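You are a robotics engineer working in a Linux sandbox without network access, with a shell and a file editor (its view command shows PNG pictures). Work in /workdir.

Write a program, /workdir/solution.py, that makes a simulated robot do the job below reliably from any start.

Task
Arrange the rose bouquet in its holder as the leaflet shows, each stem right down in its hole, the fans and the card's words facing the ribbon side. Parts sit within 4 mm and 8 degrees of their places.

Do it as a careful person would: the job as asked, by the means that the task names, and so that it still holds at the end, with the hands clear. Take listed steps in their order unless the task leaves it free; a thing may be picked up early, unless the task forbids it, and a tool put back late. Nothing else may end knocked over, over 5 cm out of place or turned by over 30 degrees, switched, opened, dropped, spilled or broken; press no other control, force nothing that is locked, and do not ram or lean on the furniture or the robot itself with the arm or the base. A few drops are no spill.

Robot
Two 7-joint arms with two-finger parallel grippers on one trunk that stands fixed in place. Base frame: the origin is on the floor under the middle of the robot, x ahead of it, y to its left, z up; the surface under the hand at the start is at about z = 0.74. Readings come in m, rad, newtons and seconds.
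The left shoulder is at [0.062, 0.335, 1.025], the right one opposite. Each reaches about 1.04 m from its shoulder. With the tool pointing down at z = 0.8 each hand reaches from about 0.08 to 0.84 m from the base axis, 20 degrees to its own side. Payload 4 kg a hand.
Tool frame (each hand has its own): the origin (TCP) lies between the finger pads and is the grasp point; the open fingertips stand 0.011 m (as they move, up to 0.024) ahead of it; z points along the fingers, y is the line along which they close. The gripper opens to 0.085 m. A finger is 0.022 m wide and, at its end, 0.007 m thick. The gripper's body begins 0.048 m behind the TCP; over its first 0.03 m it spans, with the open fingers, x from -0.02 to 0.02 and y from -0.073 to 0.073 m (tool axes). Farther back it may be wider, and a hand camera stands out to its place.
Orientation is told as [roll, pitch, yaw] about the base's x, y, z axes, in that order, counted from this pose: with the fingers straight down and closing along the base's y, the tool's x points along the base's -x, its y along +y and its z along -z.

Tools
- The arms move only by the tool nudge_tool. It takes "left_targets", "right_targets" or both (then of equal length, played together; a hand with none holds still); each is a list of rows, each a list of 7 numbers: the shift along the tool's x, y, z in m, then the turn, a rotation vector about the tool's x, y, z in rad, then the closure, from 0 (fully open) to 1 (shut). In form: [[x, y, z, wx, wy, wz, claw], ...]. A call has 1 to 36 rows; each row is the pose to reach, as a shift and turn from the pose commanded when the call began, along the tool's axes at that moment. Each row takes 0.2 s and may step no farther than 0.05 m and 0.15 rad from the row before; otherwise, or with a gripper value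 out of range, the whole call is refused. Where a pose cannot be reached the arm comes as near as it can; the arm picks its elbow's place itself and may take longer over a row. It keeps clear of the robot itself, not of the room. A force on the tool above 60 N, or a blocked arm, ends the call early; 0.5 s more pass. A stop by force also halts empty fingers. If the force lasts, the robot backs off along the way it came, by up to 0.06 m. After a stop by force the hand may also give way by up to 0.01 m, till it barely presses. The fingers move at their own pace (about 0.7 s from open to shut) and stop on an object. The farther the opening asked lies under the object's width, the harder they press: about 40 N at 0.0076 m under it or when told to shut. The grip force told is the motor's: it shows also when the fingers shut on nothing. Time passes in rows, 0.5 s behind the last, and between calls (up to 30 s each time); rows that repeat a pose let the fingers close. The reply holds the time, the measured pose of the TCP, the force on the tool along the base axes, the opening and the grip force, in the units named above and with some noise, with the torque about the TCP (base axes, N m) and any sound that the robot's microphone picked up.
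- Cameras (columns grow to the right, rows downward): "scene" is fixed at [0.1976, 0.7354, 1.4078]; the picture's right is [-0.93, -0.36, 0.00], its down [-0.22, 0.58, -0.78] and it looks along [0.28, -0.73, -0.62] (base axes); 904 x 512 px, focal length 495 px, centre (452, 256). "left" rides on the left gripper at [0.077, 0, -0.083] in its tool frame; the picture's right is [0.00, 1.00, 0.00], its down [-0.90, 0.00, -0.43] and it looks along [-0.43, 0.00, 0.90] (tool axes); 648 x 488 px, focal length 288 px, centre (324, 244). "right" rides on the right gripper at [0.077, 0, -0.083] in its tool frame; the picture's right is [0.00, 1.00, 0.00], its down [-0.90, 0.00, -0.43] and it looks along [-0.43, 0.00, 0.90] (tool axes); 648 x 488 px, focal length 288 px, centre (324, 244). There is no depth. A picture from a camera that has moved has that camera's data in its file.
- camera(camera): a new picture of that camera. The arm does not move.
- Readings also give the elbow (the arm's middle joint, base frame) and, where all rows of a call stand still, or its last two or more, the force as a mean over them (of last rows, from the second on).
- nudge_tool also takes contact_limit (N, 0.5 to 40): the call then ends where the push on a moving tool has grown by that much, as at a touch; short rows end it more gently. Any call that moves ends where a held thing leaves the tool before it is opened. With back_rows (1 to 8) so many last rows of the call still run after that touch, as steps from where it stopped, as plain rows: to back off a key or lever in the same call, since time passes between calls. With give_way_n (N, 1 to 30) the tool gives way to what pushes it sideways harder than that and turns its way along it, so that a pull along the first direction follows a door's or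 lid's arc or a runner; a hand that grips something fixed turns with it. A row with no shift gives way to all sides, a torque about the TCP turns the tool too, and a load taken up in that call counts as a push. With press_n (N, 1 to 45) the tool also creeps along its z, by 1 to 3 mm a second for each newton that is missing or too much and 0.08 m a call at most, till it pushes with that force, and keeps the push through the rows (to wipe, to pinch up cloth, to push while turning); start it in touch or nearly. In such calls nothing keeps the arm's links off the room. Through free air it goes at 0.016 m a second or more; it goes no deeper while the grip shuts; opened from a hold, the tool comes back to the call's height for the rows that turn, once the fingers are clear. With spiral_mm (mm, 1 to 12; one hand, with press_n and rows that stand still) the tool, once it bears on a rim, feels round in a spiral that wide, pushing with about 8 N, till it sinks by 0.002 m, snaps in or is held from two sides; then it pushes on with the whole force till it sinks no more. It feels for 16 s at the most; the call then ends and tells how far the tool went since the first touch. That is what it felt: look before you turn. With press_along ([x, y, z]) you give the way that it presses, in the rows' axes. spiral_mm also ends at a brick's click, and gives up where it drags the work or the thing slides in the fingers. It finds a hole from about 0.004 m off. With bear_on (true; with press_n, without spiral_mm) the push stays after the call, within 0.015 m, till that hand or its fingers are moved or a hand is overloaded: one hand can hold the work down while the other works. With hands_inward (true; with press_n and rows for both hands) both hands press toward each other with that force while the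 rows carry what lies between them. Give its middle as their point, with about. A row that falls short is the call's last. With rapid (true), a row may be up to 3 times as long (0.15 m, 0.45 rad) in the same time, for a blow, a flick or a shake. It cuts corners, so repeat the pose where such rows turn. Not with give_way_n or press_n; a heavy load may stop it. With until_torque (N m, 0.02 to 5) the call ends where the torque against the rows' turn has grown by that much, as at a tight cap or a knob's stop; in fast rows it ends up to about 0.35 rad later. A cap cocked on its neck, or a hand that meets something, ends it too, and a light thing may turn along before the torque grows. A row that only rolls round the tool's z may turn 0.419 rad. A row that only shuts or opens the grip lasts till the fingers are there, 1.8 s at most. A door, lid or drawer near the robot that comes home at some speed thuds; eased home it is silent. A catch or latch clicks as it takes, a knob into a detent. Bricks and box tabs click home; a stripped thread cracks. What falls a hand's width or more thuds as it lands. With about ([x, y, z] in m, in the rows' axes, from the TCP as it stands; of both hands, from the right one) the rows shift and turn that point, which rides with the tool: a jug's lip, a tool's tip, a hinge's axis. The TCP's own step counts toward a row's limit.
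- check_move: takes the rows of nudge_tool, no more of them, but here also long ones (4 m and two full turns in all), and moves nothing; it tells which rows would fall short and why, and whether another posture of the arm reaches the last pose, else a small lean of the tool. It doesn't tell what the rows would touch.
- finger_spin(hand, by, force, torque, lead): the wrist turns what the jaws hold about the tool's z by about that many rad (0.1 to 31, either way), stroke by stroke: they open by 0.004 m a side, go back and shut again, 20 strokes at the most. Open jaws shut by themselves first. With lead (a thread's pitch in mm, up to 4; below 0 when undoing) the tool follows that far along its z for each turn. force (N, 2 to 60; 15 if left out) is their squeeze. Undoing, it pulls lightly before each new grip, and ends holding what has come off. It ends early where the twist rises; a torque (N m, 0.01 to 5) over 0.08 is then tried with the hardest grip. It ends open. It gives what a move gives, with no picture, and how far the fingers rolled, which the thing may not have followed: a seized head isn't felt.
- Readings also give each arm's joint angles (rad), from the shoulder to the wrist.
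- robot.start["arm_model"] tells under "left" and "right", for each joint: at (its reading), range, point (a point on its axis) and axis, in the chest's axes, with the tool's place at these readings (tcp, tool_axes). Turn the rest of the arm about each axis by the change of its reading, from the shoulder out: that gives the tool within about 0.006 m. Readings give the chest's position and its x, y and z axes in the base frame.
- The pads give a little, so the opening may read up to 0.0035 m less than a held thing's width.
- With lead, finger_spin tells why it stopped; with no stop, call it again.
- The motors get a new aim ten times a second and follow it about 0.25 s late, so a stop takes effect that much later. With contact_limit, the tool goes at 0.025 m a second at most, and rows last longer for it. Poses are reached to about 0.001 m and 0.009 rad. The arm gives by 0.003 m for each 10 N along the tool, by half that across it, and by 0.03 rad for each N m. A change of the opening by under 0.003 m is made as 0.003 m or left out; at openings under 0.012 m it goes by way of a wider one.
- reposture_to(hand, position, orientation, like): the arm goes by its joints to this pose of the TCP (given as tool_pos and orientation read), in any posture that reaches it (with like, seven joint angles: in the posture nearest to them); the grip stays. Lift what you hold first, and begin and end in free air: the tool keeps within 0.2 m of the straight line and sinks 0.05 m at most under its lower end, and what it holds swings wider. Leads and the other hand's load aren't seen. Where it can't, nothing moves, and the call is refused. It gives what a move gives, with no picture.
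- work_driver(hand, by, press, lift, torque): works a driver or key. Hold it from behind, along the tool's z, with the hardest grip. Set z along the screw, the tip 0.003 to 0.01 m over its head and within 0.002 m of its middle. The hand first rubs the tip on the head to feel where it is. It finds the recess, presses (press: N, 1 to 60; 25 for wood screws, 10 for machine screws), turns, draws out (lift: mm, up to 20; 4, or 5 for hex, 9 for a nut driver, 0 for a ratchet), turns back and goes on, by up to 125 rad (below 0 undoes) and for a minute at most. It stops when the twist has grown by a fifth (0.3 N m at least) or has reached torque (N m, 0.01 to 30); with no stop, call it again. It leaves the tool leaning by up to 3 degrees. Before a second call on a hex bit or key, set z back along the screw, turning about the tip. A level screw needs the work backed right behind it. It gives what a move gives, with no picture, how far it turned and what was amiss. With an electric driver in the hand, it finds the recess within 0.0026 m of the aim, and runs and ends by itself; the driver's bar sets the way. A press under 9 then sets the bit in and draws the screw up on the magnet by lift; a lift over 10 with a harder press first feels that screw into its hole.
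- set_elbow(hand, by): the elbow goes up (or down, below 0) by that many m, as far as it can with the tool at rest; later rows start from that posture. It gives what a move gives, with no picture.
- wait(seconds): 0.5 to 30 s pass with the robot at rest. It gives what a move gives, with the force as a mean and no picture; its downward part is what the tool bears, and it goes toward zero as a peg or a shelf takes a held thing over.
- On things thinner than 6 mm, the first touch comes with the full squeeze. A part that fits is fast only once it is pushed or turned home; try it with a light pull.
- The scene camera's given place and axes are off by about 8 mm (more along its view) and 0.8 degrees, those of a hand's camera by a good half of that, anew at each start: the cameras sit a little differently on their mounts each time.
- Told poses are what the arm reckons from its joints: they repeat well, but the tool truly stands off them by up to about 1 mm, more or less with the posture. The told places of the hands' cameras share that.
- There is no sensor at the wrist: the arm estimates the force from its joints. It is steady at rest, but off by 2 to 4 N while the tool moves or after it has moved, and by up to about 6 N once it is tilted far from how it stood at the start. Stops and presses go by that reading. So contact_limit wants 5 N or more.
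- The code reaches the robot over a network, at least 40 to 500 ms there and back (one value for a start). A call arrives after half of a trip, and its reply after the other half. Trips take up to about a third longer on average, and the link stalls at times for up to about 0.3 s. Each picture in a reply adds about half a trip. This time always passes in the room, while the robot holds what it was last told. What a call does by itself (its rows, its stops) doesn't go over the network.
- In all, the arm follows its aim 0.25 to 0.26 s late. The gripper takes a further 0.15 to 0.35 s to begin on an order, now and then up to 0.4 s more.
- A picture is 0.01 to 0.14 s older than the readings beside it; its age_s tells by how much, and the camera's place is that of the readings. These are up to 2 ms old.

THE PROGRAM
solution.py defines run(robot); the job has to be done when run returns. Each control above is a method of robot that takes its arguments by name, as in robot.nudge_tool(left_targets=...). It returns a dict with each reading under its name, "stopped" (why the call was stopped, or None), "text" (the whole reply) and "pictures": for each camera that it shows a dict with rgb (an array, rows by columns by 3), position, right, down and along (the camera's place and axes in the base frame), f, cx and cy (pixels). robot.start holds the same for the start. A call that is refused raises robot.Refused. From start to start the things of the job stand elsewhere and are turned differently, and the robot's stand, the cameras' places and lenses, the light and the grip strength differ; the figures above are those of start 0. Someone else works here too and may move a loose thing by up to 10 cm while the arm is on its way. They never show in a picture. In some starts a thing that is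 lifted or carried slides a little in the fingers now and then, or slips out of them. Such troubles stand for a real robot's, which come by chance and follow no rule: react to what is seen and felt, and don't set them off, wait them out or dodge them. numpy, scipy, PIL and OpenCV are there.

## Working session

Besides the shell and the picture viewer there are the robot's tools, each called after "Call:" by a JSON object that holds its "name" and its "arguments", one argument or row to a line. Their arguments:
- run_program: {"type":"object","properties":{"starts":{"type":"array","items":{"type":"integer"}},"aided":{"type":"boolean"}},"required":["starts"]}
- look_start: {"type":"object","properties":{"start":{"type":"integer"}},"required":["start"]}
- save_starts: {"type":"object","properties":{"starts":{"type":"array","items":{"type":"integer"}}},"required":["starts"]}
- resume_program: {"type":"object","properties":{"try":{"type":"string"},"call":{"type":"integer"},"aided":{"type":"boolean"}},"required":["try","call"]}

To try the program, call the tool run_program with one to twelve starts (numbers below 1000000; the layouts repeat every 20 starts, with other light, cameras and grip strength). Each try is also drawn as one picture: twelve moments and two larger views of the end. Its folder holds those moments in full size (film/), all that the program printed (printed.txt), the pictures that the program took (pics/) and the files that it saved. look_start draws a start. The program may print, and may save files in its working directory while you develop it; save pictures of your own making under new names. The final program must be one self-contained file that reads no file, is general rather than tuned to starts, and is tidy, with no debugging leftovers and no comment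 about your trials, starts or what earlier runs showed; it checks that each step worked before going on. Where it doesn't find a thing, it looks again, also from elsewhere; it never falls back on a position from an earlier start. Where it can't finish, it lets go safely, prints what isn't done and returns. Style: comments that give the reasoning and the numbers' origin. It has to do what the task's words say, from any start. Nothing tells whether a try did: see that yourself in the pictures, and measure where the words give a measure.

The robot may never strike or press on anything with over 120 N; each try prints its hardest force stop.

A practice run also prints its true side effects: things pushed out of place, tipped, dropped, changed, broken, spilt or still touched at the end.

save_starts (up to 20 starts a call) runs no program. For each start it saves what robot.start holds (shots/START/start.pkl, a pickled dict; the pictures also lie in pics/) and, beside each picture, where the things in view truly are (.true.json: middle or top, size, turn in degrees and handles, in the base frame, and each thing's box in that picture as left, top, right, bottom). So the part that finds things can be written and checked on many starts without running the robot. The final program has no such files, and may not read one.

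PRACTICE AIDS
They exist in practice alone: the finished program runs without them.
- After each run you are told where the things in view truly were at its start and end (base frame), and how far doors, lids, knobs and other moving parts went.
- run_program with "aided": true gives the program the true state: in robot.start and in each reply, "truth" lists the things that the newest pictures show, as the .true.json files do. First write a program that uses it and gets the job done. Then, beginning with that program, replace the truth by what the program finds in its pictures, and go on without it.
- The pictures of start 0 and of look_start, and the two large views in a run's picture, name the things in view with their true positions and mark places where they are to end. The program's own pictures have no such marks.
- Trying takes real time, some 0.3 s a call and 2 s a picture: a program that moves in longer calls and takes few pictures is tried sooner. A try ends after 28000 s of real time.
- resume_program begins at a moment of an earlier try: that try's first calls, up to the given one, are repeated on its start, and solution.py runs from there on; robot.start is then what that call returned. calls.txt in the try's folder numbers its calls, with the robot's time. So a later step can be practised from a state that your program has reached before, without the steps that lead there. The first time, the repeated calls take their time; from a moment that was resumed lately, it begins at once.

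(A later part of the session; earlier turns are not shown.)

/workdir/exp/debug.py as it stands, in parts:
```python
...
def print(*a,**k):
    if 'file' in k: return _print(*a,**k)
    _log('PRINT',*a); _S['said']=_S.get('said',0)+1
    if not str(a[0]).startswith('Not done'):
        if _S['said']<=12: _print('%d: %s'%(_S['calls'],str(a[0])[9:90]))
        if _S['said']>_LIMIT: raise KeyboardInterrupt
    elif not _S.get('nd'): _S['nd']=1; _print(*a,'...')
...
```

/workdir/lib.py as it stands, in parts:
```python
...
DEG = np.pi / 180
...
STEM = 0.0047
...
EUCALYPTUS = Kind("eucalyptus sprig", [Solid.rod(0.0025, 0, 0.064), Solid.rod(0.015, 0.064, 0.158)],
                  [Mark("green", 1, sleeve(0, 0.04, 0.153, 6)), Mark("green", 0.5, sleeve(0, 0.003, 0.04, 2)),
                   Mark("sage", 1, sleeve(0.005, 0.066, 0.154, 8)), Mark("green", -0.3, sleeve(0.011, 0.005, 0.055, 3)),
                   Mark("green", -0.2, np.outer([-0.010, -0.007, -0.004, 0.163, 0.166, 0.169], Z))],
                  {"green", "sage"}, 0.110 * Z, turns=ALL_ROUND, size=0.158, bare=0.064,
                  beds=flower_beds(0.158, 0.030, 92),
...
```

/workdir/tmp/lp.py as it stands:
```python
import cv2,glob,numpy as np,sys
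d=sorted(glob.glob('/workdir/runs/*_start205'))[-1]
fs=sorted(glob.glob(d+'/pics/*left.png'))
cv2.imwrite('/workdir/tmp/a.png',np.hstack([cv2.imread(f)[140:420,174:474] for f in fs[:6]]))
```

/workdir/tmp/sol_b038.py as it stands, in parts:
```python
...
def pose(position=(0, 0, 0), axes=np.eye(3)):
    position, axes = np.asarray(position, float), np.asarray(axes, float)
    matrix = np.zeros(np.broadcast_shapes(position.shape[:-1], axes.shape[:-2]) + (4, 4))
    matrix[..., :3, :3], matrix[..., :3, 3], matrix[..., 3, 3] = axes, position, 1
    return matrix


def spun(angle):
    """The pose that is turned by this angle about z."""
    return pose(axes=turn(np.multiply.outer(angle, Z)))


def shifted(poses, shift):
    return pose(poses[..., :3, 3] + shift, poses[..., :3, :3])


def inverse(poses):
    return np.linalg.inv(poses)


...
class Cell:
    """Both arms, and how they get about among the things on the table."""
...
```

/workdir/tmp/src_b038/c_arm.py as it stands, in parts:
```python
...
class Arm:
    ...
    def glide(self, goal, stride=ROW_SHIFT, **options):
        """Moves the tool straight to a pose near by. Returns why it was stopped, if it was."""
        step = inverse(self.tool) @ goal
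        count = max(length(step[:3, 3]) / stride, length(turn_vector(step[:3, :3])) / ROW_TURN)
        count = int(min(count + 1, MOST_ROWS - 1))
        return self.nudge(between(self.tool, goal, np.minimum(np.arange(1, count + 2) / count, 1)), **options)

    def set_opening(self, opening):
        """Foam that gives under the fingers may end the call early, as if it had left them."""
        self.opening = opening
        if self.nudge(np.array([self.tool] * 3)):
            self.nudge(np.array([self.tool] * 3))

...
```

Call:
{"name": "resume_program", "arguments": {
  "try": "037_start205",
  "call": 1108,
  "aided": true
}}

```text
start 205: the program ran to its end; ended at 2099 s after 13 calls; force stops 0; side effects: none; picture: runs/044_start205/film.png
truly, at the start (base frame, m): bouquet holder middle [0.495, 0.103, 0.775], turned 7.0 degrees; low foam strip middle [0.32, 0.271, 0.77], turned 85.0 degrees; medium foam strip middle [0.427, 0.353, 0.78], turned -96.0 degrees; tall foam strip middle [0.528, 0.471, 0.789], turned 84.0 degrees; short rose middle [0.311, -0.096, 0.756], turned 98.0 degrees; short rose middle [0.344, -0.231, 0.802], turned -89.0 degrees; short rose middle [0.345, -0.309, 0.802], turned -89.0 degrees; short rose middle [0.419, -0.151, 0.802], turned -89.0 degrees; short rose middle [0.421, -0.23, 0.802], turned -89.0 degrees; short rose middle [0.454, -0.287, 0.764], turned 8.0 degrees; short rose middle [0.497, -0.15, 0.802], turned -89.0 degrees; short rose middle [0.498, -0.227, 0.802], turned -89.0 degrees; short rose middle [0.549, -0.408, 0.755], turned -8.0 degrees; eucalyptus sprig middle [0.558, -0.111, 0.766], turned 49.0 degrees; eucalyptus sprig middle [0.576, -0.226, 0.827], turned -89.0 degrees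; card pick middle [0.571, -0.309, 0.828], turned -89.0 degrees
truly, at the end (base frame, m): bouquet holder middle [0.495, 0.103, 0.775], turned 7.0 degrees; low foam strip middle [0.503, 0.048, 0.768], turned -173.0 degrees; medium foam strip middle [0.497, 0.096, 0.778], turned -173.0 degrees; tall foam strip middle [0.489, 0.143, 0.788], turned 7.0 degrees; short rose middle [0.556, 0.055, 0.808], turned -80.0 degrees; short rose middle [0.453, 0.04, 0.808], turned -65.0 degrees; short rose middle [0.522, 0.097, 0.828], turned -62.0 degrees; short rose middle [0.503, 0.046, 0.808], turned -72.0 degrees; short rose middle [0.472, 0.094, 0.828], turned -70.0 degrees; short rose middle [0.445, 0.136, 0.848], turned 43.0 degrees; short rose middle [0.421, 0.086, 0.828], turned -38.0 degrees; short rose middle [0.576, 0.104, 0.828], turned -100.0 degrees; short rose middle [0.534, 0.146, 0.848], turned -137.0 degrees; eucalyptus sprig middle [0.581, 0.155, 0.873], turned -55.0 degrees; eucalyptus sprig middle [0.402, 0.13, 0.873], turned -59.0 degrees; card pick middle [0.571, -0.309, 0.828], turned -89.0 degrees
open None [0.5765, 0.1575, 0.9384] [0.7, -2.1, -2.3] 0.0444 [([0.579, 0.148, 0.872], 2)]
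down None [0.5767, 0.1581, 0.9359] [0.7, -2.8, 0.4] 0.0444 [([0.579, 0.149, 0.87], 3)]
down None [0.5765, 0.1575, 0.9343] [-0.3, -3.2, 2.1] 0.0448 [([0.579, 0.149, 0.869], 4)]
down None [0.5768, 0.1568, 0.9319] [0.0, -3.5, 3.2] 0.0448 [([0.579, 0.149, 0.867], 4)]
down None [0.5767, 0.1564, 0.9294] [-0.9, -2.8, 3.4] 0.0452 [([0.579, 0.15, 0.865], 3)]
away None [0.5586, 0.1643, 0.9962] [-0.1, 0.0, -2.0] 0.0444 [([0.581, 0.155, 0.873], 3)]
```

```bash
cd /workdir; python3 tmp/lp.py
```

```text
(no output)
```

View /workdir/tmp/a.png

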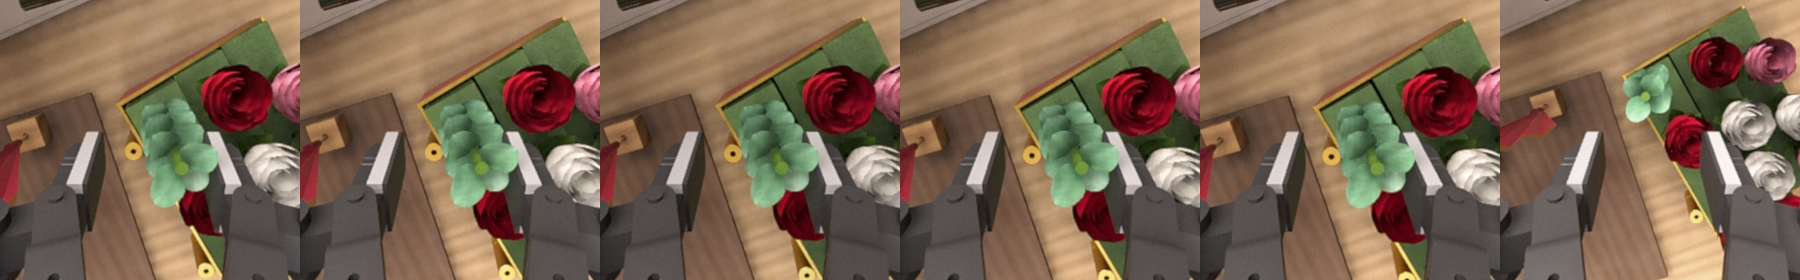

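```bash
cd /workdir; cat > solution.py <<'EOF'
import numpy as np
from scipy.spatial.transform import Rotation
W, DIP = 0.037, 0.010
def run(robot):
    def tell(tag, r, names=("left",)):
        for name in names:
            p = robot.camera(camera=name)
        print(tag, r.get("stopped"), r.get("left_tool_pos")[2], r.get("left_wrist_force"),
              [(t["centre"], t["tilt"]) for t in p.get("truth", []) if "euc" in t["name"] and t["centre"][0] > 0.5])
    R = Rotation.from_euler("xyz", robot.start["left_orientation"]).as_matrix() @ np.diag([-1, 1, -1])
    way = R.T @ [0, 0, -1]
    robot.nudge_tool(left_targets=[[0, 0, -0.001, 0, 0, 0, 1]])
    claw = 1 - W / 0.0853
    robot.nudge_tool(left_targets=[[0, 0, 0, 0, 0, 0, claw]] * 3)
    tell("down", robot.nudge_tool(left_targets=[[*(DIP * n / 6 * way), 0, 0, 0, claw] for n in range(1, 7)]))
    for _ in range(3):
        tell("away", robot.nudge_tool(left_targets=[[0, 0, -0.006 * n, 0, 0, 0, claw] for n in range(1, 5)]))
EOF
```

```text
(no output)
```

Call:
{"name": "resume_program", "arguments": {
  "try": "037_start205",
  "call": 1108,
  "aided": true
}}

```text
start 205: the program ran to its end; ended at 2097 s after 10 calls; force stops 0; side effects: none; picture: runs/045_start205/film.png
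truly, at the start (base frame, m): bouquet holder middle [0.495, 0.103, 0.775], turned 7.0 degrees; low foam strip middle [0.32, 0.271, 0.77], turned 85.0 degrees; medium foam strip middle [0.427, 0.353, 0.78], turned -96.0 degrees; tall foam strip middle [0.528, 0.471, 0.789], turned 84.0 degrees; short rose middle [0.311, -0.096, 0.756], turned 98.0 degrees; short rose middle [0.344, -0.231, 0.802], turned -89.0 degrees; short rose middle [0.345, -0.309, 0.802], turned -89.0 degrees; short rose middle [0.419, -0.151, 0.802], turned -89.0 degrees; short rose middle [0.421, -0.23, 0.802], turned -89.0 degrees; short rose middle [0.454, -0.287, 0.764], turned 8.0 degrees; short rose middle [0.497, -0.15, 0.802], turned -89.0 degrees; short rose middle [0.498, -0.227, 0.802], turned -89.0 degrees; short rose middle [0.549, -0.408, 0.755], turned -8.0 degrees; eucalyptus sprig middle [0.558, -0.111, 0.766], turned 49.0 degrees; eucalyptus sprig middle [0.576, -0.226, 0.827], turned -89.0 degrees; card pick middle [0.571, -0.309, 0.828], turned -89.0 degrees
truly, at the end (base frame, m): bouquet holder middle [0.495, 0.103, 0.775], turned 7.0 degrees; low foam strip middle [0.503, 0.048, 0.768], turned -173.0 degrees; medium foam strip middle [0.497, 0.096, 0.778], turned -173.0 degrees; tall foam strip middle [0.489, 0.143, 0.788], turned 7.0 degrees; short rose middle [0.556, 0.055, 0.808], turned -80.0 degrees; short rose middle [0.453, 0.04, 0.808], turned -65.0 degrees; short rose middle [0.522, 0.098, 0.828], turned -62.0 degrees; short rose middle [0.503, 0.046, 0.808], turned -72.0 degrees; short rose middle [0.472, 0.094, 0.828], turned -70.0 degrees; short rose middle [0.445, 0.137, 0.848], turned 44.0 degrees; short rose middle [0.421, 0.086, 0.828], turned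 -38.0 degrees; short rose middle [0.576, 0.104, 0.828], turned -100.0 degrees; short rose middle [0.534, 0.147, 0.848], turned -137.0 degrees; eucalyptus sprig middle [0.581, 0.156, 0.873], turned -65.0 degrees; eucalyptus sprig middle [0.403, 0.131, 0.873], turned -58.0 degrees; card pick middle [0.571, -0.309, 0.828], turned -89.0 degrees
down None 0.9325 [-0.7, -1.9, 5.1] [([0.581, 0.151, 0.866], 3)]
away None 0.9516 [-1.3, -1.7, -1.7] [([0.576, 0.152, 0.884], 3)]
away None 0.975 [-0.3, -1.8, -3.1] [([0.573, 0.153, 0.907], 4)]
away None 0.9983 [-0.4, -2.8, -1.7] [([0.581, 0.156, 0.873], 3)]
```

```bash
cd /workdir; sed -i 's/W, DIP = .*/W, DIP = 0.044, 0.014/' solution.py
```

```text
(no output)
```

Call:
{"name": "resume_program", "arguments": {
  "try": "037_start205",
  "call": 1108,
  "aided": true
}}

```text
start 205: the program ran to its end; ended at 2097 s after 10 calls; force stops 0; side effects: none; picture: runs/046_start205/film.png
truly, at the start (base frame, m): bouquet holder middle [0.495, 0.103, 0.775], turned 7.0 degrees; low foam strip middle [0.32, 0.271, 0.77], turned 85.0 degrees; medium foam strip middle [0.427, 0.353, 0.78], turned -96.0 degrees; tall foam strip middle [0.528, 0.471, 0.789], turned 84.0 degrees; short rose middle [0.311, -0.096, 0.756], turned 98.0 degrees; short rose middle [0.344, -0.231, 0.802], turned -89.0 degrees; short rose middle [0.345, -0.309, 0.802], turned -89.0 degrees; short rose middle [0.419, -0.151, 0.802], turned -89.0 degrees; short rose middle [0.421, -0.23, 0.802], turned -89.0 degrees; short rose middle [0.454, -0.287, 0.764], turned 8.0 degrees; short rose middle [0.497, -0.15, 0.802], turned -89.0 degrees; short rose middle [0.498, -0.227, 0.802], turned -89.0 degrees; short rose middle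 [0.549, -0.408, 0.755], turned -8.0 degrees; eucalyptus sprig middle [0.558, -0.111, 0.766], turned 49.0 degrees; eucalyptus sprig middle [0.576, -0.226, 0.827], turned -89.0 degrees; card pick middle [0.571, -0.309, 0.828], turned -89.0 degrees
truly, at the end (base frame, m): bouquet holder middle [0.495, 0.103, 0.775], turned 7.0 degrees; low foam strip middle [0.503, 0.048, 0.768], turned -173.0 degrees; medium foam strip middle [0.497, 0.096, 0.778], turned -173.0 degrees; tall foam strip middle [0.49, 0.143, 0.788], turned 7.0 degrees; short rose middle [0.556, 0.055, 0.808], turned -80.0 degrees; short rose middle [0.453, 0.04, 0.808], turned -65.0 degrees; short rose middle [0.522, 0.098, 0.828], turned -62.0 degrees; short rose middle [0.503, 0.046, 0.808], turned -72.0 degrees; short rose middle [0.472, 0.094, 0.828], turned -70.0 degrees; short rose middle [0.445, 0.137, 0.848], turned 44.0 degrees; short rose middle [0.421, 0.086, 0.828], turned -38.0 degrees; short rose middle [0.576, 0.104, 0.828], turned -100.0 degrees; short rose middle [0.534, 0.147, 0.848], turned -137.0 degrees; eucalyptus sprig middle [0.581, 0.151, 0.873], turned -69.0 degrees; eucalyptus sprig middle [0.403, 0.131, 0.873], turned -57.0 degrees; card pick middle [0.571, -0.309, 0.828], turned -89.0 degrees
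down None 0.9287 [-0.6, -2.3, 5.3] [([0.581, 0.153, 0.869], 2)]
away None 0.9485 [-1.3, -1.7, -1.5] [([0.581, 0.151, 0.873], 3)]
away None 0.9706 [-0.1, -1.6, -2.8] [([0.581, 0.151, 0.873], 3)]
away None 0.9939 [-0.5, -3.0, -1.5] [([0.581, 0.151, 0.873], 3)]
```

```bash
cd /workdir; grep -n "def glide" -A16 src/c_arm.py; cat > exp/cling.py <<'EOF'
def run(robot):
    cell = Cell(robot); arm = cell.right; rng = np.random.default_rng(int(abs(arm.tool[0, 3]) * 1e5) % 1000)
    def where(near=None):
        T = robot.camera(camera="right").get("truth") or []
        T = [t for t in T if "euc" in t["name"] and t["tilt"] < 25]
        return np.array(T[0]["centre"]) if T else None
    c = next(np.array(t["centre"]) for t in robot.start["truth"] if "euc" in t["name"] and t["tilt"] < 10)
    z0 = c[2]
    top = pose([c[0], c[1], 1.0], arm.tool[:3, :3]); arm.glide(top)
    grips_ = [g for g in EUCALYPTUS.grips if g.final and g.width > STEM and g.cost < 3]
    log = []
    for n in range(22):
        g = grips_[rng.integers(len(grips_))]; place = pose([c[0], c[1], z0 - 0.079])
        tools = place @ spun(np.arange(36) * 10 * DEG) @ g.place
        tool = tools[np.argmax(tools[:, :3, 0] @ (spun(rng.uniform(-0.3, 0.3))[:3, :3] @ top[:3, 0]))]
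        back = -0.06 * tool[:3, 2]
        arm.opening = g.opening
        arm.glide(shifted(tool, back)); arm.glide(tool, 0.006)
        arm.set_opening(0); w = arm.width
        tool = place @ spun(rng.uniform(0.3, 0.6)) @ inverse(place) @ tool; back = -0.06 * tool[:3, 2]
        arm.glide(shifted(tool, 0.008 * Z)); arm.glide(tool, 0.004)
        note = ""
        def dip():
            arm.set_opening(0.044); s = arm.glide(shifted(tool, -0.016 * Z), 0.002, contact_limit=12)
            arm.glide(shifted(tool, back / 4), 0.006); return "!" if s else ""
        if n % 2:
            note = "dip" + dip()
        else:
            arm.set_opening(g.release); arm.glide(shifted(tool, back / 4), 0.006)
        p = where()
        if p is not None and p[2] > z0 + 0.004:
            note += " CLING%.0f" % ((p[2] - z0) * 1e3)
            arm.glide(tool, 0.006); note += dip(); p = where()
            note += " freed" if p is not None and p[2] < z0 + 0.004 else " STILL"
        arm.glide(shifted(tool, back), 0.006)
        log.append("%.0f%s" % (w * 1e3, note))
        if p is None: break
        c = c * 0.5 + p * 0.5
    print(", ".join(log))
EOF
python3 build.py exp/cling.py
```

```text
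254:    def glide(self, goal, stride=ROW_SHIFT, **options):
255-        """Moves the tool straight to a pose near by. Returns why it was stopped, if it was."""
256-        step = inverse(self.tool) @ goal
257-        count = max(length(step[:3, 3]) / stride, length(turn_vector(step[:3, :3])) / ROW_TURN)
258-        count = int(min(count + 1, MOST_ROWS - 1))
259-        return self.nudge(between(self.tool, goal, np.minimum(np.arange(1, count + 2) / count, 1)), **options)
260-
261-    def set_opening(self, opening):
262-        """Foam that gives under the fingers may end the call early, as if it had left them."""
263-        self.opening = opening
264-        if self.nudge(np.array([self.tool] * 3)):
265-            self.nudge(np.array([self.tool] * 3))
266-
267-    def holds_something(self):
268-        """Empty fingers shut to nothing, and without force while they are on their way. The reading is
269-        noisy by 0.5 mm, and the card only 2 mm thick."""
270-        for _ in range(4):
2682 lines
```

Call:
{"name": "run_program", "arguments": {
  "starts": [0,4,5,8,16],
  "aided": true
}}

```text
start 0: the program ran to its end; ended at 412 s after 210 calls; force stops 0; side effects: none; picture: runs/047_start0/film.png
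truly, at the start (base frame, m): bouquet holder middle [0.446, 0.008, 0.775], turned 178.0 degrees; low foam strip middle [0.357, 0.318, 0.77], turned 93.0 degrees; medium foam strip middle [0.433, 0.273, 0.78], turned -92.0 degrees; tall foam strip middle [0.507, 0.271, 0.79], turned -92.0 degrees; short rose middle [0.348, -0.2, 0.802], turned -90.0 degrees; short rose middle [0.35, -0.28, 0.802], turned -90.0 degrees; short rose middle [0.35, -0.358, 0.802], turned -90.0 degrees; short rose middle [0.491, -0.09, 0.794], turned -10.0 degrees; short rose middle [0.427, -0.28, 0.802], turned -90.0 degrees; short rose middle [0.438, -0.402, 0.763], turned 116.0 degrees; short rose middle [0.509, -0.15, 0.756], turned -45.0 degrees; short rose middle [0.503, -0.278, 0.802], turned -90.0 degrees; short rose middle [0.545, -0.334, 0.786], turned 94.0 degrees; eucalyptus sprig middle [0.589, -0.175, 0.766], turned 55.0 degrees; eucalyptus sprig middle [0.582, -0.276, 0.827], turned -92.0 degrees; card pick middle [0.576, -0.36, 0.828], turned -90.0 degrees
truly, at the end (base frame, m): bouquet holder middle [0.446, 0.008, 0.775], turned 178.0 degrees; low foam strip middle [0.357, 0.318, 0.77], turned 93.0 degrees; medium foam strip middle [0.433, 0.273, 0.78], turned -92.0 degrees; tall foam strip middle [0.507, 0.271, 0.79], turned -92.0 degrees; short rose middle [0.348, -0.198, 0.802], turned -89.0 degrees; short rose middle [0.35, -0.28, 0.802], turned -89.0 degrees; short rose middle [0.351, -0.358, 0.802], turned -89.0 degrees; short rose middle [0.491, -0.09, 0.794], turned -10.0 degrees; short rose middle [0.426, -0.279, 0.802], turned -89.0 degrees; short rose middle [0.439, -0.401, 0.762], turned 119.0 degrees; short rose middle [0.509, -0.146, 0.756], turned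 -42.0 degrees; short rose middle [0.503, -0.273, 0.802], turned -89.0 degrees; short rose middle [0.544, -0.329, 0.786], turned 95.0 degrees; eucalyptus sprig middle [0.586, -0.168, 0.765], turned 50.0 degrees; eucalyptus sprig middle [0.581, -0.27, 0.827], turned 107.0 degrees; card pick middle [0.575, -0.356, 0.828], turned -89.0 degrees
31, 25dip, 28, 29dip, 29, 26dip, 30, 32dip, 25, 29dip, 30, 29dip, 26, 29dip, 24, 25dip, 27, 25dip, 30, 26dip, 25, 31dip

start 4: the program ran to its end; ended at 363 s after 210 calls; force stops 1, the hardest at 63 N; side effects: none; picture: runs/047_start4/film.png
truly, at the start (base frame, m): bouquet holder middle [0.388, -0.081, 0.775], turned -163.0 degrees; low foam strip middle [0.307, 0.232, 0.77], turned -95.0 degrees; medium foam strip middle [0.381, 0.226, 0.78], turned -95.0 degrees; tall foam strip middle [0.455, 0.219, 0.79], turned -95.0 degrees; short rose middle [0.254, -0.284, 0.755], turned -20.0 degrees; short rose middle [0.3, -0.38, 0.802], turned -90.0 degrees; short rose middle [0.282, -0.508, 0.755], turned 126.0 degrees; short rose middle [0.378, -0.267, 0.768], turned 123.0 degrees; short rose middle [0.377, -0.38, 0.802], turned -90.0 degrees; short rose middle [0.377, -0.458, 0.802], turned -90.0 degrees; short rose middle [0.49, -0.325, 0.763], turned 170.0 degrees; short rose middle [0.453, -0.379, 0.802], turned -90.0 degrees; short rose middle [0.472, -0.513, 0.755], turned 81.0 degrees; eucalyptus sprig middle [0.586, -0.5, 0.755], turned -22.0 degrees; eucalyptus sprig middle [0.532, -0.378, 0.827], turned -90.0 degrees; card pick middle [0.526, -0.46, 0.828], turned -90.0 degrees
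truly, at the end (base frame, m): bouquet holder middle [0.388, -0.081, 0.775], turned -163.0 degrees; low foam strip middle [0.307, 0.232, 0.77], turned -95.0 degrees; medium foam strip middle [0.381, 0.226, 0.78], turned -95.0 degrees; tall foam strip middle [0.455, 0.219, 0.79], turned -95.0 degrees; short rose middle [0.254, -0.284, 0.755], turned -20.0 degrees; short rose middle [0.301, -0.382, 0.802], turned -90.0 degrees; short rose middle [0.282, -0.508, 0.755], turned 126.0 degrees; short rose middle [0.377, -0.266, 0.766], turned 121.0 degrees; short rose middle [0.378, -0.382, 0.802], turned -90.0 degrees; short rose middle [0.377, -0.459, 0.802], turned -90.0 degrees; short rose middle [0.49, -0.327, 0.763], turned 170.0 degrees; short rose middle [0.454, -0.38, 0.802], turned -90.0 degrees; short rose middle [0.472, -0.515, 0.755], turned 84.0 degrees; eucalyptus sprig middle [0.586, -0.5, 0.755], turned -22.0 degrees; eucalyptus sprig middle [0.525, -0.381, 0.827], turned 105.0 degrees; card pick middle [0.524, -0.465, 0.828], turned -90.0 degrees
30, 26dip, 45, 28dip, 29, 25dip, 25, 32dip!, 25, 30dip, 28, 27dip, 32, 32dip, 29, 28dip, 28, 27dip, 25, 30dip, 31, 32dip

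start 5: the program ran to its end; ended at 348 s after 210 calls; force stops 0; side effects: none; picture: runs/047_start5/film.png
truly, at the start (base frame, m): bouquet holder middle [0.495, 0.103, 0.775], turned 7.0 degrees; low foam strip middle [0.32, 0.271, 0.77], turned 85.0 degrees; medium foam strip middle [0.427, 0.353, 0.78], turned -96.0 degrees; tall foam strip middle [0.528, 0.471, 0.789], turned 84.0 degrees; short rose middle [0.311, -0.096, 0.756], turned 98.0 degrees; short rose middle [0.344, -0.231, 0.802], turned -89.0 degrees; short rose middle [0.345, -0.309, 0.802], turned -89.0 degrees; short rose middle [0.419, -0.151, 0.802], turned -89.0 degrees; short rose middle [0.421, -0.23, 0.802], turned -89.0 degrees; short rose middle [0.454, -0.287, 0.764], turned 8.0 degrees; short rose middle [0.497, -0.15, 0.802], turned -89.0 degrees; short rose middle [0.498, -0.227, 0.802], turned -89.0 degrees; short rose middle [0.549, -0.408, 0.755], turned -8.0 degrees; eucalyptus sprig middle [0.558, -0.111, 0.766], turned 49.0 degrees; eucalyptus sprig middle [0.576, -0.226, 0.827], turned -89.0 degrees; card pick middle [0.571, -0.309, 0.828], turned -89.0 degrees
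truly, at the end (base frame, m): bouquet holder middle [0.495, 0.103, 0.775], turned 7.0 degrees; low foam strip middle [0.32, 0.271, 0.77], turned 85.0 degrees; medium foam strip middle [0.427, 0.353, 0.78], turned -96.0 degrees; tall foam strip middle [0.528, 0.471, 0.789], turned 84.0 degrees; short rose middle [0.311, -0.096, 0.756], turned 98.0 degrees; short rose middle [0.347, -0.232, 0.802], turned -90.0 degrees; short rose middle [0.346, -0.31, 0.802], turned -90.0 degrees; short rose middle [0.423, -0.151, 0.802], turned -90.0 degrees; short rose middle [0.423, -0.232, 0.802], turned -90.0 degrees; short rose middle [0.455, -0.288, 0.764], turned 7.0 degrees; short rose middle [0.5, -0.151, 0.802], turned -90.0 degrees; short rose middle [0.5, -0.228, 0.802], turned -90.0 degrees; short rose middle [0.549, -0.408, 0.755], turned -8.0 degrees; eucalyptus sprig middle [0.56, -0.113, 0.766], turned 48.0 degrees; eucalyptus sprig middle [0.579, -0.226, 0.826], turned 74.0 degrees; card pick middle [0.571, -0.312, 0.828], turned -90.0 degrees
31, 32dip, 27, 26dip, 30, 25dip, 25, 32dip, 32, 26dip, 29, 30dip, 28, 28dip, 28, 29dip, 32, 30dip, 25, 28dip, 26, 26dip

start 8: the program ran to its end; ended at 361 s after 210 calls; force stops 0; side effects: none; picture: runs/047_start8/film.png
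truly, at the start (base frame, m): bouquet holder middle [0.46, 0.063, 0.775], turned 10.0 degrees; low foam strip middle [0.343, 0.341, 0.77], turned -89.0 degrees; medium foam strip middle [0.417, 0.341, 0.78], turned -89.0 degrees; tall foam strip middle [0.491, 0.342, 0.79], turned -89.0 degrees; short rose middle [0.306, -0.166, 0.755], turned 21.0 degrees; short rose middle [0.353, -0.277, 0.802], turned -84.0 degrees; short rose middle [0.361, -0.354, 0.802], turned -84.0 degrees; short rose middle [0.369, -0.063, 0.756], turned 86.0 degrees; short rose middle [0.43, -0.269, 0.802], turned -84.0 degrees; short rose middle [0.438, -0.347, 0.802], turned -84.0 degrees; short rose middle [0.501, -0.185, 0.802], turned -84.0 degrees; short rose middle [0.51, -0.259, 0.802], turned -81.0 degrees; short rose middle [0.531, -0.27, 0.805], turned -59.0 degrees; eucalyptus sprig middle [0.58, -0.175, 0.827], turned -84.0 degrees; eucalyptus sprig middle [0.587, -0.253, 0.827], turned -84.0 degrees; card pick middle [0.59, -0.332, 0.828], turned -84.0 degrees
truly, at the end (base frame, m): bouquet holder middle [0.46, 0.063, 0.775], turned 10.0 degrees; low foam strip middle [0.343, 0.341, 0.77], turned -89.0 degrees; medium foam strip middle [0.417, 0.341, 0.78], turned -89.0 degrees; tall foam strip middle [0.491, 0.342, 0.79], turned -89.0 degrees; short rose middle [0.306, -0.166, 0.755], turned 21.0 degrees; short rose middle [0.354, -0.279, 0.802], turned -85.0 degrees; short rose middle [0.361, -0.356, 0.802], turned -85.0 degrees; short rose middle [0.369, -0.063, 0.756], turned 86.0 degrees; short rose middle [0.431, -0.272, 0.802], turned -85.0 degrees; short rose middle [0.438, -0.349, 0.802], turned -85.0 degrees; short rose middle [0.505, -0.187, 0.802],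 turned -85.0 degrees; short rose middle [0.512, -0.26, 0.802], turned -82.0 degrees; short rose middle [0.536, -0.27, 0.805], turned -59.0 degrees; eucalyptus sprig middle [0.582, -0.176, 0.827], turned -175.0 degrees; eucalyptus sprig middle [0.59, -0.253, 0.827], turned -85.0 degrees; card pick middle [0.589, -0.337, 0.828], turned -85.0 degrees
29, 30dip, 25, 29dip, 28, 25dip, 32, 30dip, 28, 30dip, 26, 29dip, 32, 32dip, 25, 30dip, 29, 28dip, 27, 30dip, 30, 26dip

start 16: the program ran to its end; ended at 368 s after 210 calls; force stops 0; side effects: none; picture: runs/047_start16/film.png
truly, at the start (base frame, m): bouquet holder middle [0.528, -0.013, 0.775], turned -89.0 degrees; low foam strip middle [0.382, 0.217, 0.77], turned 83.0 degrees; medium foam strip middle [0.459, 0.266, 0.78], turned -97.0 degrees; tall foam strip middle [0.546, 0.297, 0.79], turned 89.0 degrees; short rose middle [0.428, -0.229, 0.768], turned 102.0 degrees; short rose middle [0.4, -0.33, 0.802], turned -90.0 degrees; short rose middle [0.471, -0.539, 0.755], turned -82.0 degrees; short rose middle [0.467, -0.169, 0.755], turned -8.0 degrees; short rose middle [0.477, -0.33, 0.802], turned -90.0 degrees; short rose middle [0.477, -0.408, 0.802], turned -90.0 degrees; short rose middle [0.587, -0.193, 0.756], turned -30.0 degrees; short rose middle [0.553, -0.328, 0.802], turned -90.0 degrees; short rose middle [0.542, -0.459, 0.758], turned -124.0 degrees; eucalyptus sprig middle [0.638, -0.199, 0.755], turned 136.0 degrees; eucalyptus sprig middle [0.632, -0.328, 0.827], turned -90.0 degrees; card pick middle [0.626, -0.41, 0.828], turned -90.0 degrees
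truly, at the end (base frame, m): bouquet holder middle [0.528, -0.013, 0.775], turned -89.0 degrees; low foam strip middle [0.382, 0.217, 0.77], turned 83.0 degrees; medium foam strip middle [0.459, 0.266, 0.78], turned -97.0 degrees; tall foam strip middle [0.546, 0.297, 0.79], turned 89.0 degrees; short rose middle [0.428, -0.228, 0.768], turned 103.0 degrees; short rose middle [0.401, -0.33, 0.802], turned -89.0 degrees; short rose middle [0.471, -0.539, 0.755], turned -82.0 degrees; short rose middle [0.467, -0.169, 0.755], turned -8.0 degrees; short rose middle [0.477, -0.329, 0.802], turned -89.0 degrees; short rose middle [0.478, -0.407, 0.802], turned -89.0 degrees; short rose middle [0.587, -0.193, 0.756], turned -30.0 degrees; short rose middle [0.554, -0.325, 0.802], turned -89.0 degrees; short rose middle [0.543, -0.456, 0.758], turned -124.0 degrees; eucalyptus sprig middle [0.637, -0.196, 0.755], turned 133.0 degrees; eucalyptus sprig middle [0.633, -0.321, 0.826], turned 72.0 degrees; card pick middle [0.626, -0.409, 0.828], turned -89.0 degrees
32, 32dip, 25, 30dip, 29, 26dip, 26, 32dip, 32, 25dip, 28, 29dip, 26, 30dip, 31, 32dip, 30, 26dip, 26, 29dip, 30, 27dip
```

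```bash
cd /workdir && diff -r src tmp/src_b038 && echo same && wc -l src/*.py && cat src/i_hands.py
```

```text
same
   160 src/a_base.py
   107 src/b_view.py
   326 src/c_arm.py
   358 src/d_things.py
   566 src/e_survey.py
   263 src/f_scene.py
   116 src/g_cell.py
   377 src/h_plan.py
   167 src/i_hands.py
   201 src/j_job.py
  2641 total


# ----------------------------------------------------------------------------------------------
# Handling one part
# ----------------------------------------------------------------------------------------------

HOME = 0.005           # a part that is stopped this near the bottom has reached it
TOO_DEEP = 0.003       # a hard bottom is felt within this of where it should be
GIVE = 0.012           # the arm and the pads give by so much before a touch is felt
CREEP = 0.0012         # per row: a stop comes 0.25 s late, and each further mm pushes with 3 N more


class Hands:
    def __init__(self, cell, planner):
        self.cell, self.scene, self.planner = cell, cell.scene, planner

    def check_load(self, arm):
        if not arm.holds_something():
            raise Surprise(f"the {arm.load.kind.name} is no longer in the {arm.side} hand")

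    def feel(self, arm, goal, last=0.012):
        """Goes straight to a pose, slowly over the last stretch, and stops at a touch. Returns how far short it ends."""
        way = arm.tool[:3, 3] - goal[:3, 3]
        stopped = length(way) > last + 0.002 and arm.glide(shifted(goal, last * unit(way)), 0.004, contact_limit=TOUCH)
        stopped = stopped or arm.glide(goal, 1.5 * CREEP, contact_limit=TOUCH)
        return length(arm.tool[:3, 3] - goal[:3, 3]) if stopped else 0.0

    def approach(self, plan):
        """Brings the fingers to where their way in begins, and makes sure that the part is still there."""
        arm, part, visit = plan.arm, plan.part, plan.pick
        arm.set_opening(visit.opening)
        self.cell.begin(arm, visit)
        arm.glide(shifted(visit.tool, visit.way_in))
        present = self.scene.still_there(part, self.cell.snap(arm))
        part.score = 0         # whatever happens from here on may shift it
        if not present:
            raise Setback(f"the {part.kind.name} is no longer where it was seen")

    def pick(self, plan):
        arm, part, grip, visit = plan.arm, plan.part, plan.grip, plan.pick
        self.approach(plan)
        self.planner.failures.append(visit.tool)       # until the part is up
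        # A stick that lies on the ground is caught only by fingers that touch the ground.
        gap = clearance(carry(visit.tool, FINGER_ENDS)[None], self.scene.solids(part))[0]
        deeper = max(gap + 0.002, 0) if part.kind in SHEETS and not part.standing and gap < 0.005 else 0
        short, fault = self.feel(arm, shifted(visit.tool, -deeper * Z)), "the fingers met something on their way to"
        if short < GROPE + 0.001:
            arm.glide(shifted(arm.tool, unit(visit.way_in) * 0.001 * (short > 0)))
            arm.set_opening(0)
            # Foam gives by half, and so do the leaves of a sprig.
            held = arm.holds_something() and 0.35 * grip.width < arm.width < grip.width + 0.004
            fault = None if held else f"the fingers shut to {arm.width * 1000:.0f} mm on"
        if fault:
            arm.set_opening(visit.opening)
            arm.glide(shifted(arm.tool, visit.way_in), 0.01)
            raise Setback(f"{fault} the {part.kind.name}")
        self.scene.loose.remove(part)
        arm.load, arm.grip, arm.hold = part, grip, inverse(grip.place)
        arm.glide(shifted(arm.tool, visit.way_out), 0.005)
        self.check_load(arm)
        self.planner.failures.pop()

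    def drag(self, plan):
        """The pads hold on the part better than it does on the table. Where it ends is left to the next look."""
        arm, visit = plan.arm, plan.pick
        self.approach(plan)
        self.planner.failures = [visit.tool]
        self.feel(arm, shifted(visit.tool, -0.02 * Z), 0.025)
        arm.glide(shifted(arm.tool, visit.way_out), 0.006, press_n=TOUCH, press_along=(-arm.tool[2, :3]).tolist())
        arm.glide(shifted(arm.tool, visit.way_in), 0.01)
        plan.part.place, plan.part.laid = shifted(plan.part.place, visit.way_out), plan.part.laid + 1
        self.planner.drag_goals.append(plan.part.middle)

    def gauge_strip(self, arm):
        view = self.cell.snap(arm)
        view.told = inverse(arm.tool) @ view.told
        found = find_held_strip(view, arm.load.kind, inverse(arm.grip.place))
        if not found.certain:
            raise Setback(f"the holes of the {arm.load.kind.name} are not to be seen in the hand")
        arm.hold = found.place

    def gauge_stem(self, arm, raised):
        """Measures how the stem sits in the fingers.

        The other hand's camera stands still while the wrist spins in quarter turns, so its own error
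        cancels. The hand steps aside each time: the stem is what differs between the pictures.
        """
        kind, watcher = arm.load.kind, self.cell.other(arm)
        tools, posture, lookout = self.planner.station(arm, watcher, raised)
        self.cell.travel(arm, posture)
        self.cell.travel(watcher, lookout, make_way=False)
        views = []
        for tool in tools:
            arm.glide(tool)
            self.check_load(arm)
            view = self.cell.snap(watcher)
            view.told = inverse(arm.tool) @ view.told
            views.append(view)
        contrast = 0.27 if kind is FAN else 0.45      # a fan's stick is of pale wood
        found = Survey(views, change_evidence(views, contrast)).find_held(kind, arm.grip)
        if not found.certain:
            raise Setback(f"the stem of the {kind.name} is not to be seen in the hand")
        arm.hold = found.place

    def let_go(self, arm, visit):
        part, arm.load = arm.load, None
        arm.set_opening(visit.opening)
        arm.glide(shifted(arm.tool, visit.way_out), 0.006)
        return part

    def sink(self, arm, slot, down, early):
        """Lowers the load from just over its slot until the bottom is felt, or to so far short of it.
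        Returns False if it has met the rim instead."""
        def held_up(goal, above, stride, limit):
            return arm.glide(shifted(down, goal * Z), stride, contact_limit=limit) and (arm.tool - down)[2, 3] > above

        # Foam is soft: a stem that has missed its hole may sink 23 mm into it before a touch is felt.
        inside = max(early, slot.depth - (0.024 if slot.foam else ENTERED)) if slot.depth else HOME
        if held_up(inside, inside, CREEP, TOUCH):
            return False
        if not early and held_up(-GIVE, HOME, 1.5 * CREEP, TOUCH + 1):      # it rubs in its hole
            held_up(-GIVE, HOME, CREEP, 2 * TOUCH)
        return True

    def seat(self, arm, slot, visit, wary):
        """Sets the load into its slot. Where it meets the rim, it is lifted and tried a little aside:
        sliding it over the foam would turn it in the fingers.

        A wary hand gives up as soon as the load seems to have slid since it was measured: when a stem
        misses its hole in the foam, or when a fan goes too deep, as it would beside its socket.
        """
        base = self.scene.base(slot)
        self.cell.begin(arm, visit)
        self.check_load(arm)
        if self.scene.moved(Survey([self.cell.snap(arm)]), base) is not None:
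            raise Setback(f"the {base.kind.name} is no longer where it was seen")
        planned = visit.tool @ arm.hold
        place = pose(self.scene.goal(slot)[:3, 3], planned[:3, :3])
        early = round((planned - place)[2, 3], 3)
        over = ((slot.depth or STRIP_DEPTHS[slot.kind]) + 0.007) * Z
        for number, aside in enumerate([0 * Z] + (ring(0.003, 6) if slot.depth else ring(0.002, 4))):
            if not slot.depth:
                self.gauge_strip(arm)
            down = place @ pose(aside) @ inverse(arm.hold)
            if not number and self.feel(arm, shifted(down, over), 0) > 0.005:
                break
            arm.glide(shifted(down, over))
            entered = self.sink(arm, slot, down, early)
            self.check_load(arm)
            slid = wary and (slot.foam and not entered or slot.kind is FAN and (arm.tool - down)[2, 3] < -TOO_DEEP)
            if entered and not slid:
                arm.glide(shifted(arm.tool, 0.001 * Z))
                return replace(self.let_go(arm, visit), place=place, standing=True, score=1.0)
            arm.glide(shifted(arm.tool, (over - (arm.tool - down)[:3, 3]) * Z), 0.004)
            if slid:
                break
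        arm.glide(shifted(visit.tool, visit.way_in), 0.005)
        raise Setback(f"the {slot.name} did not go down")

    def lay_down(self, arm, near):
        visit, lying = self.planner.bed(arm, near)
        if not visit:
            raise Setback(f"no place to lay the {arm.load.kind.name} down")
        self.cell.begin(arm, visit)
        self.check_load(arm)
        self.feel(arm, shifted(visit.tool, -0.002 * Z), 0.02)
        return replace(lying, laid=self.let_go(arm, visit).laid)
```

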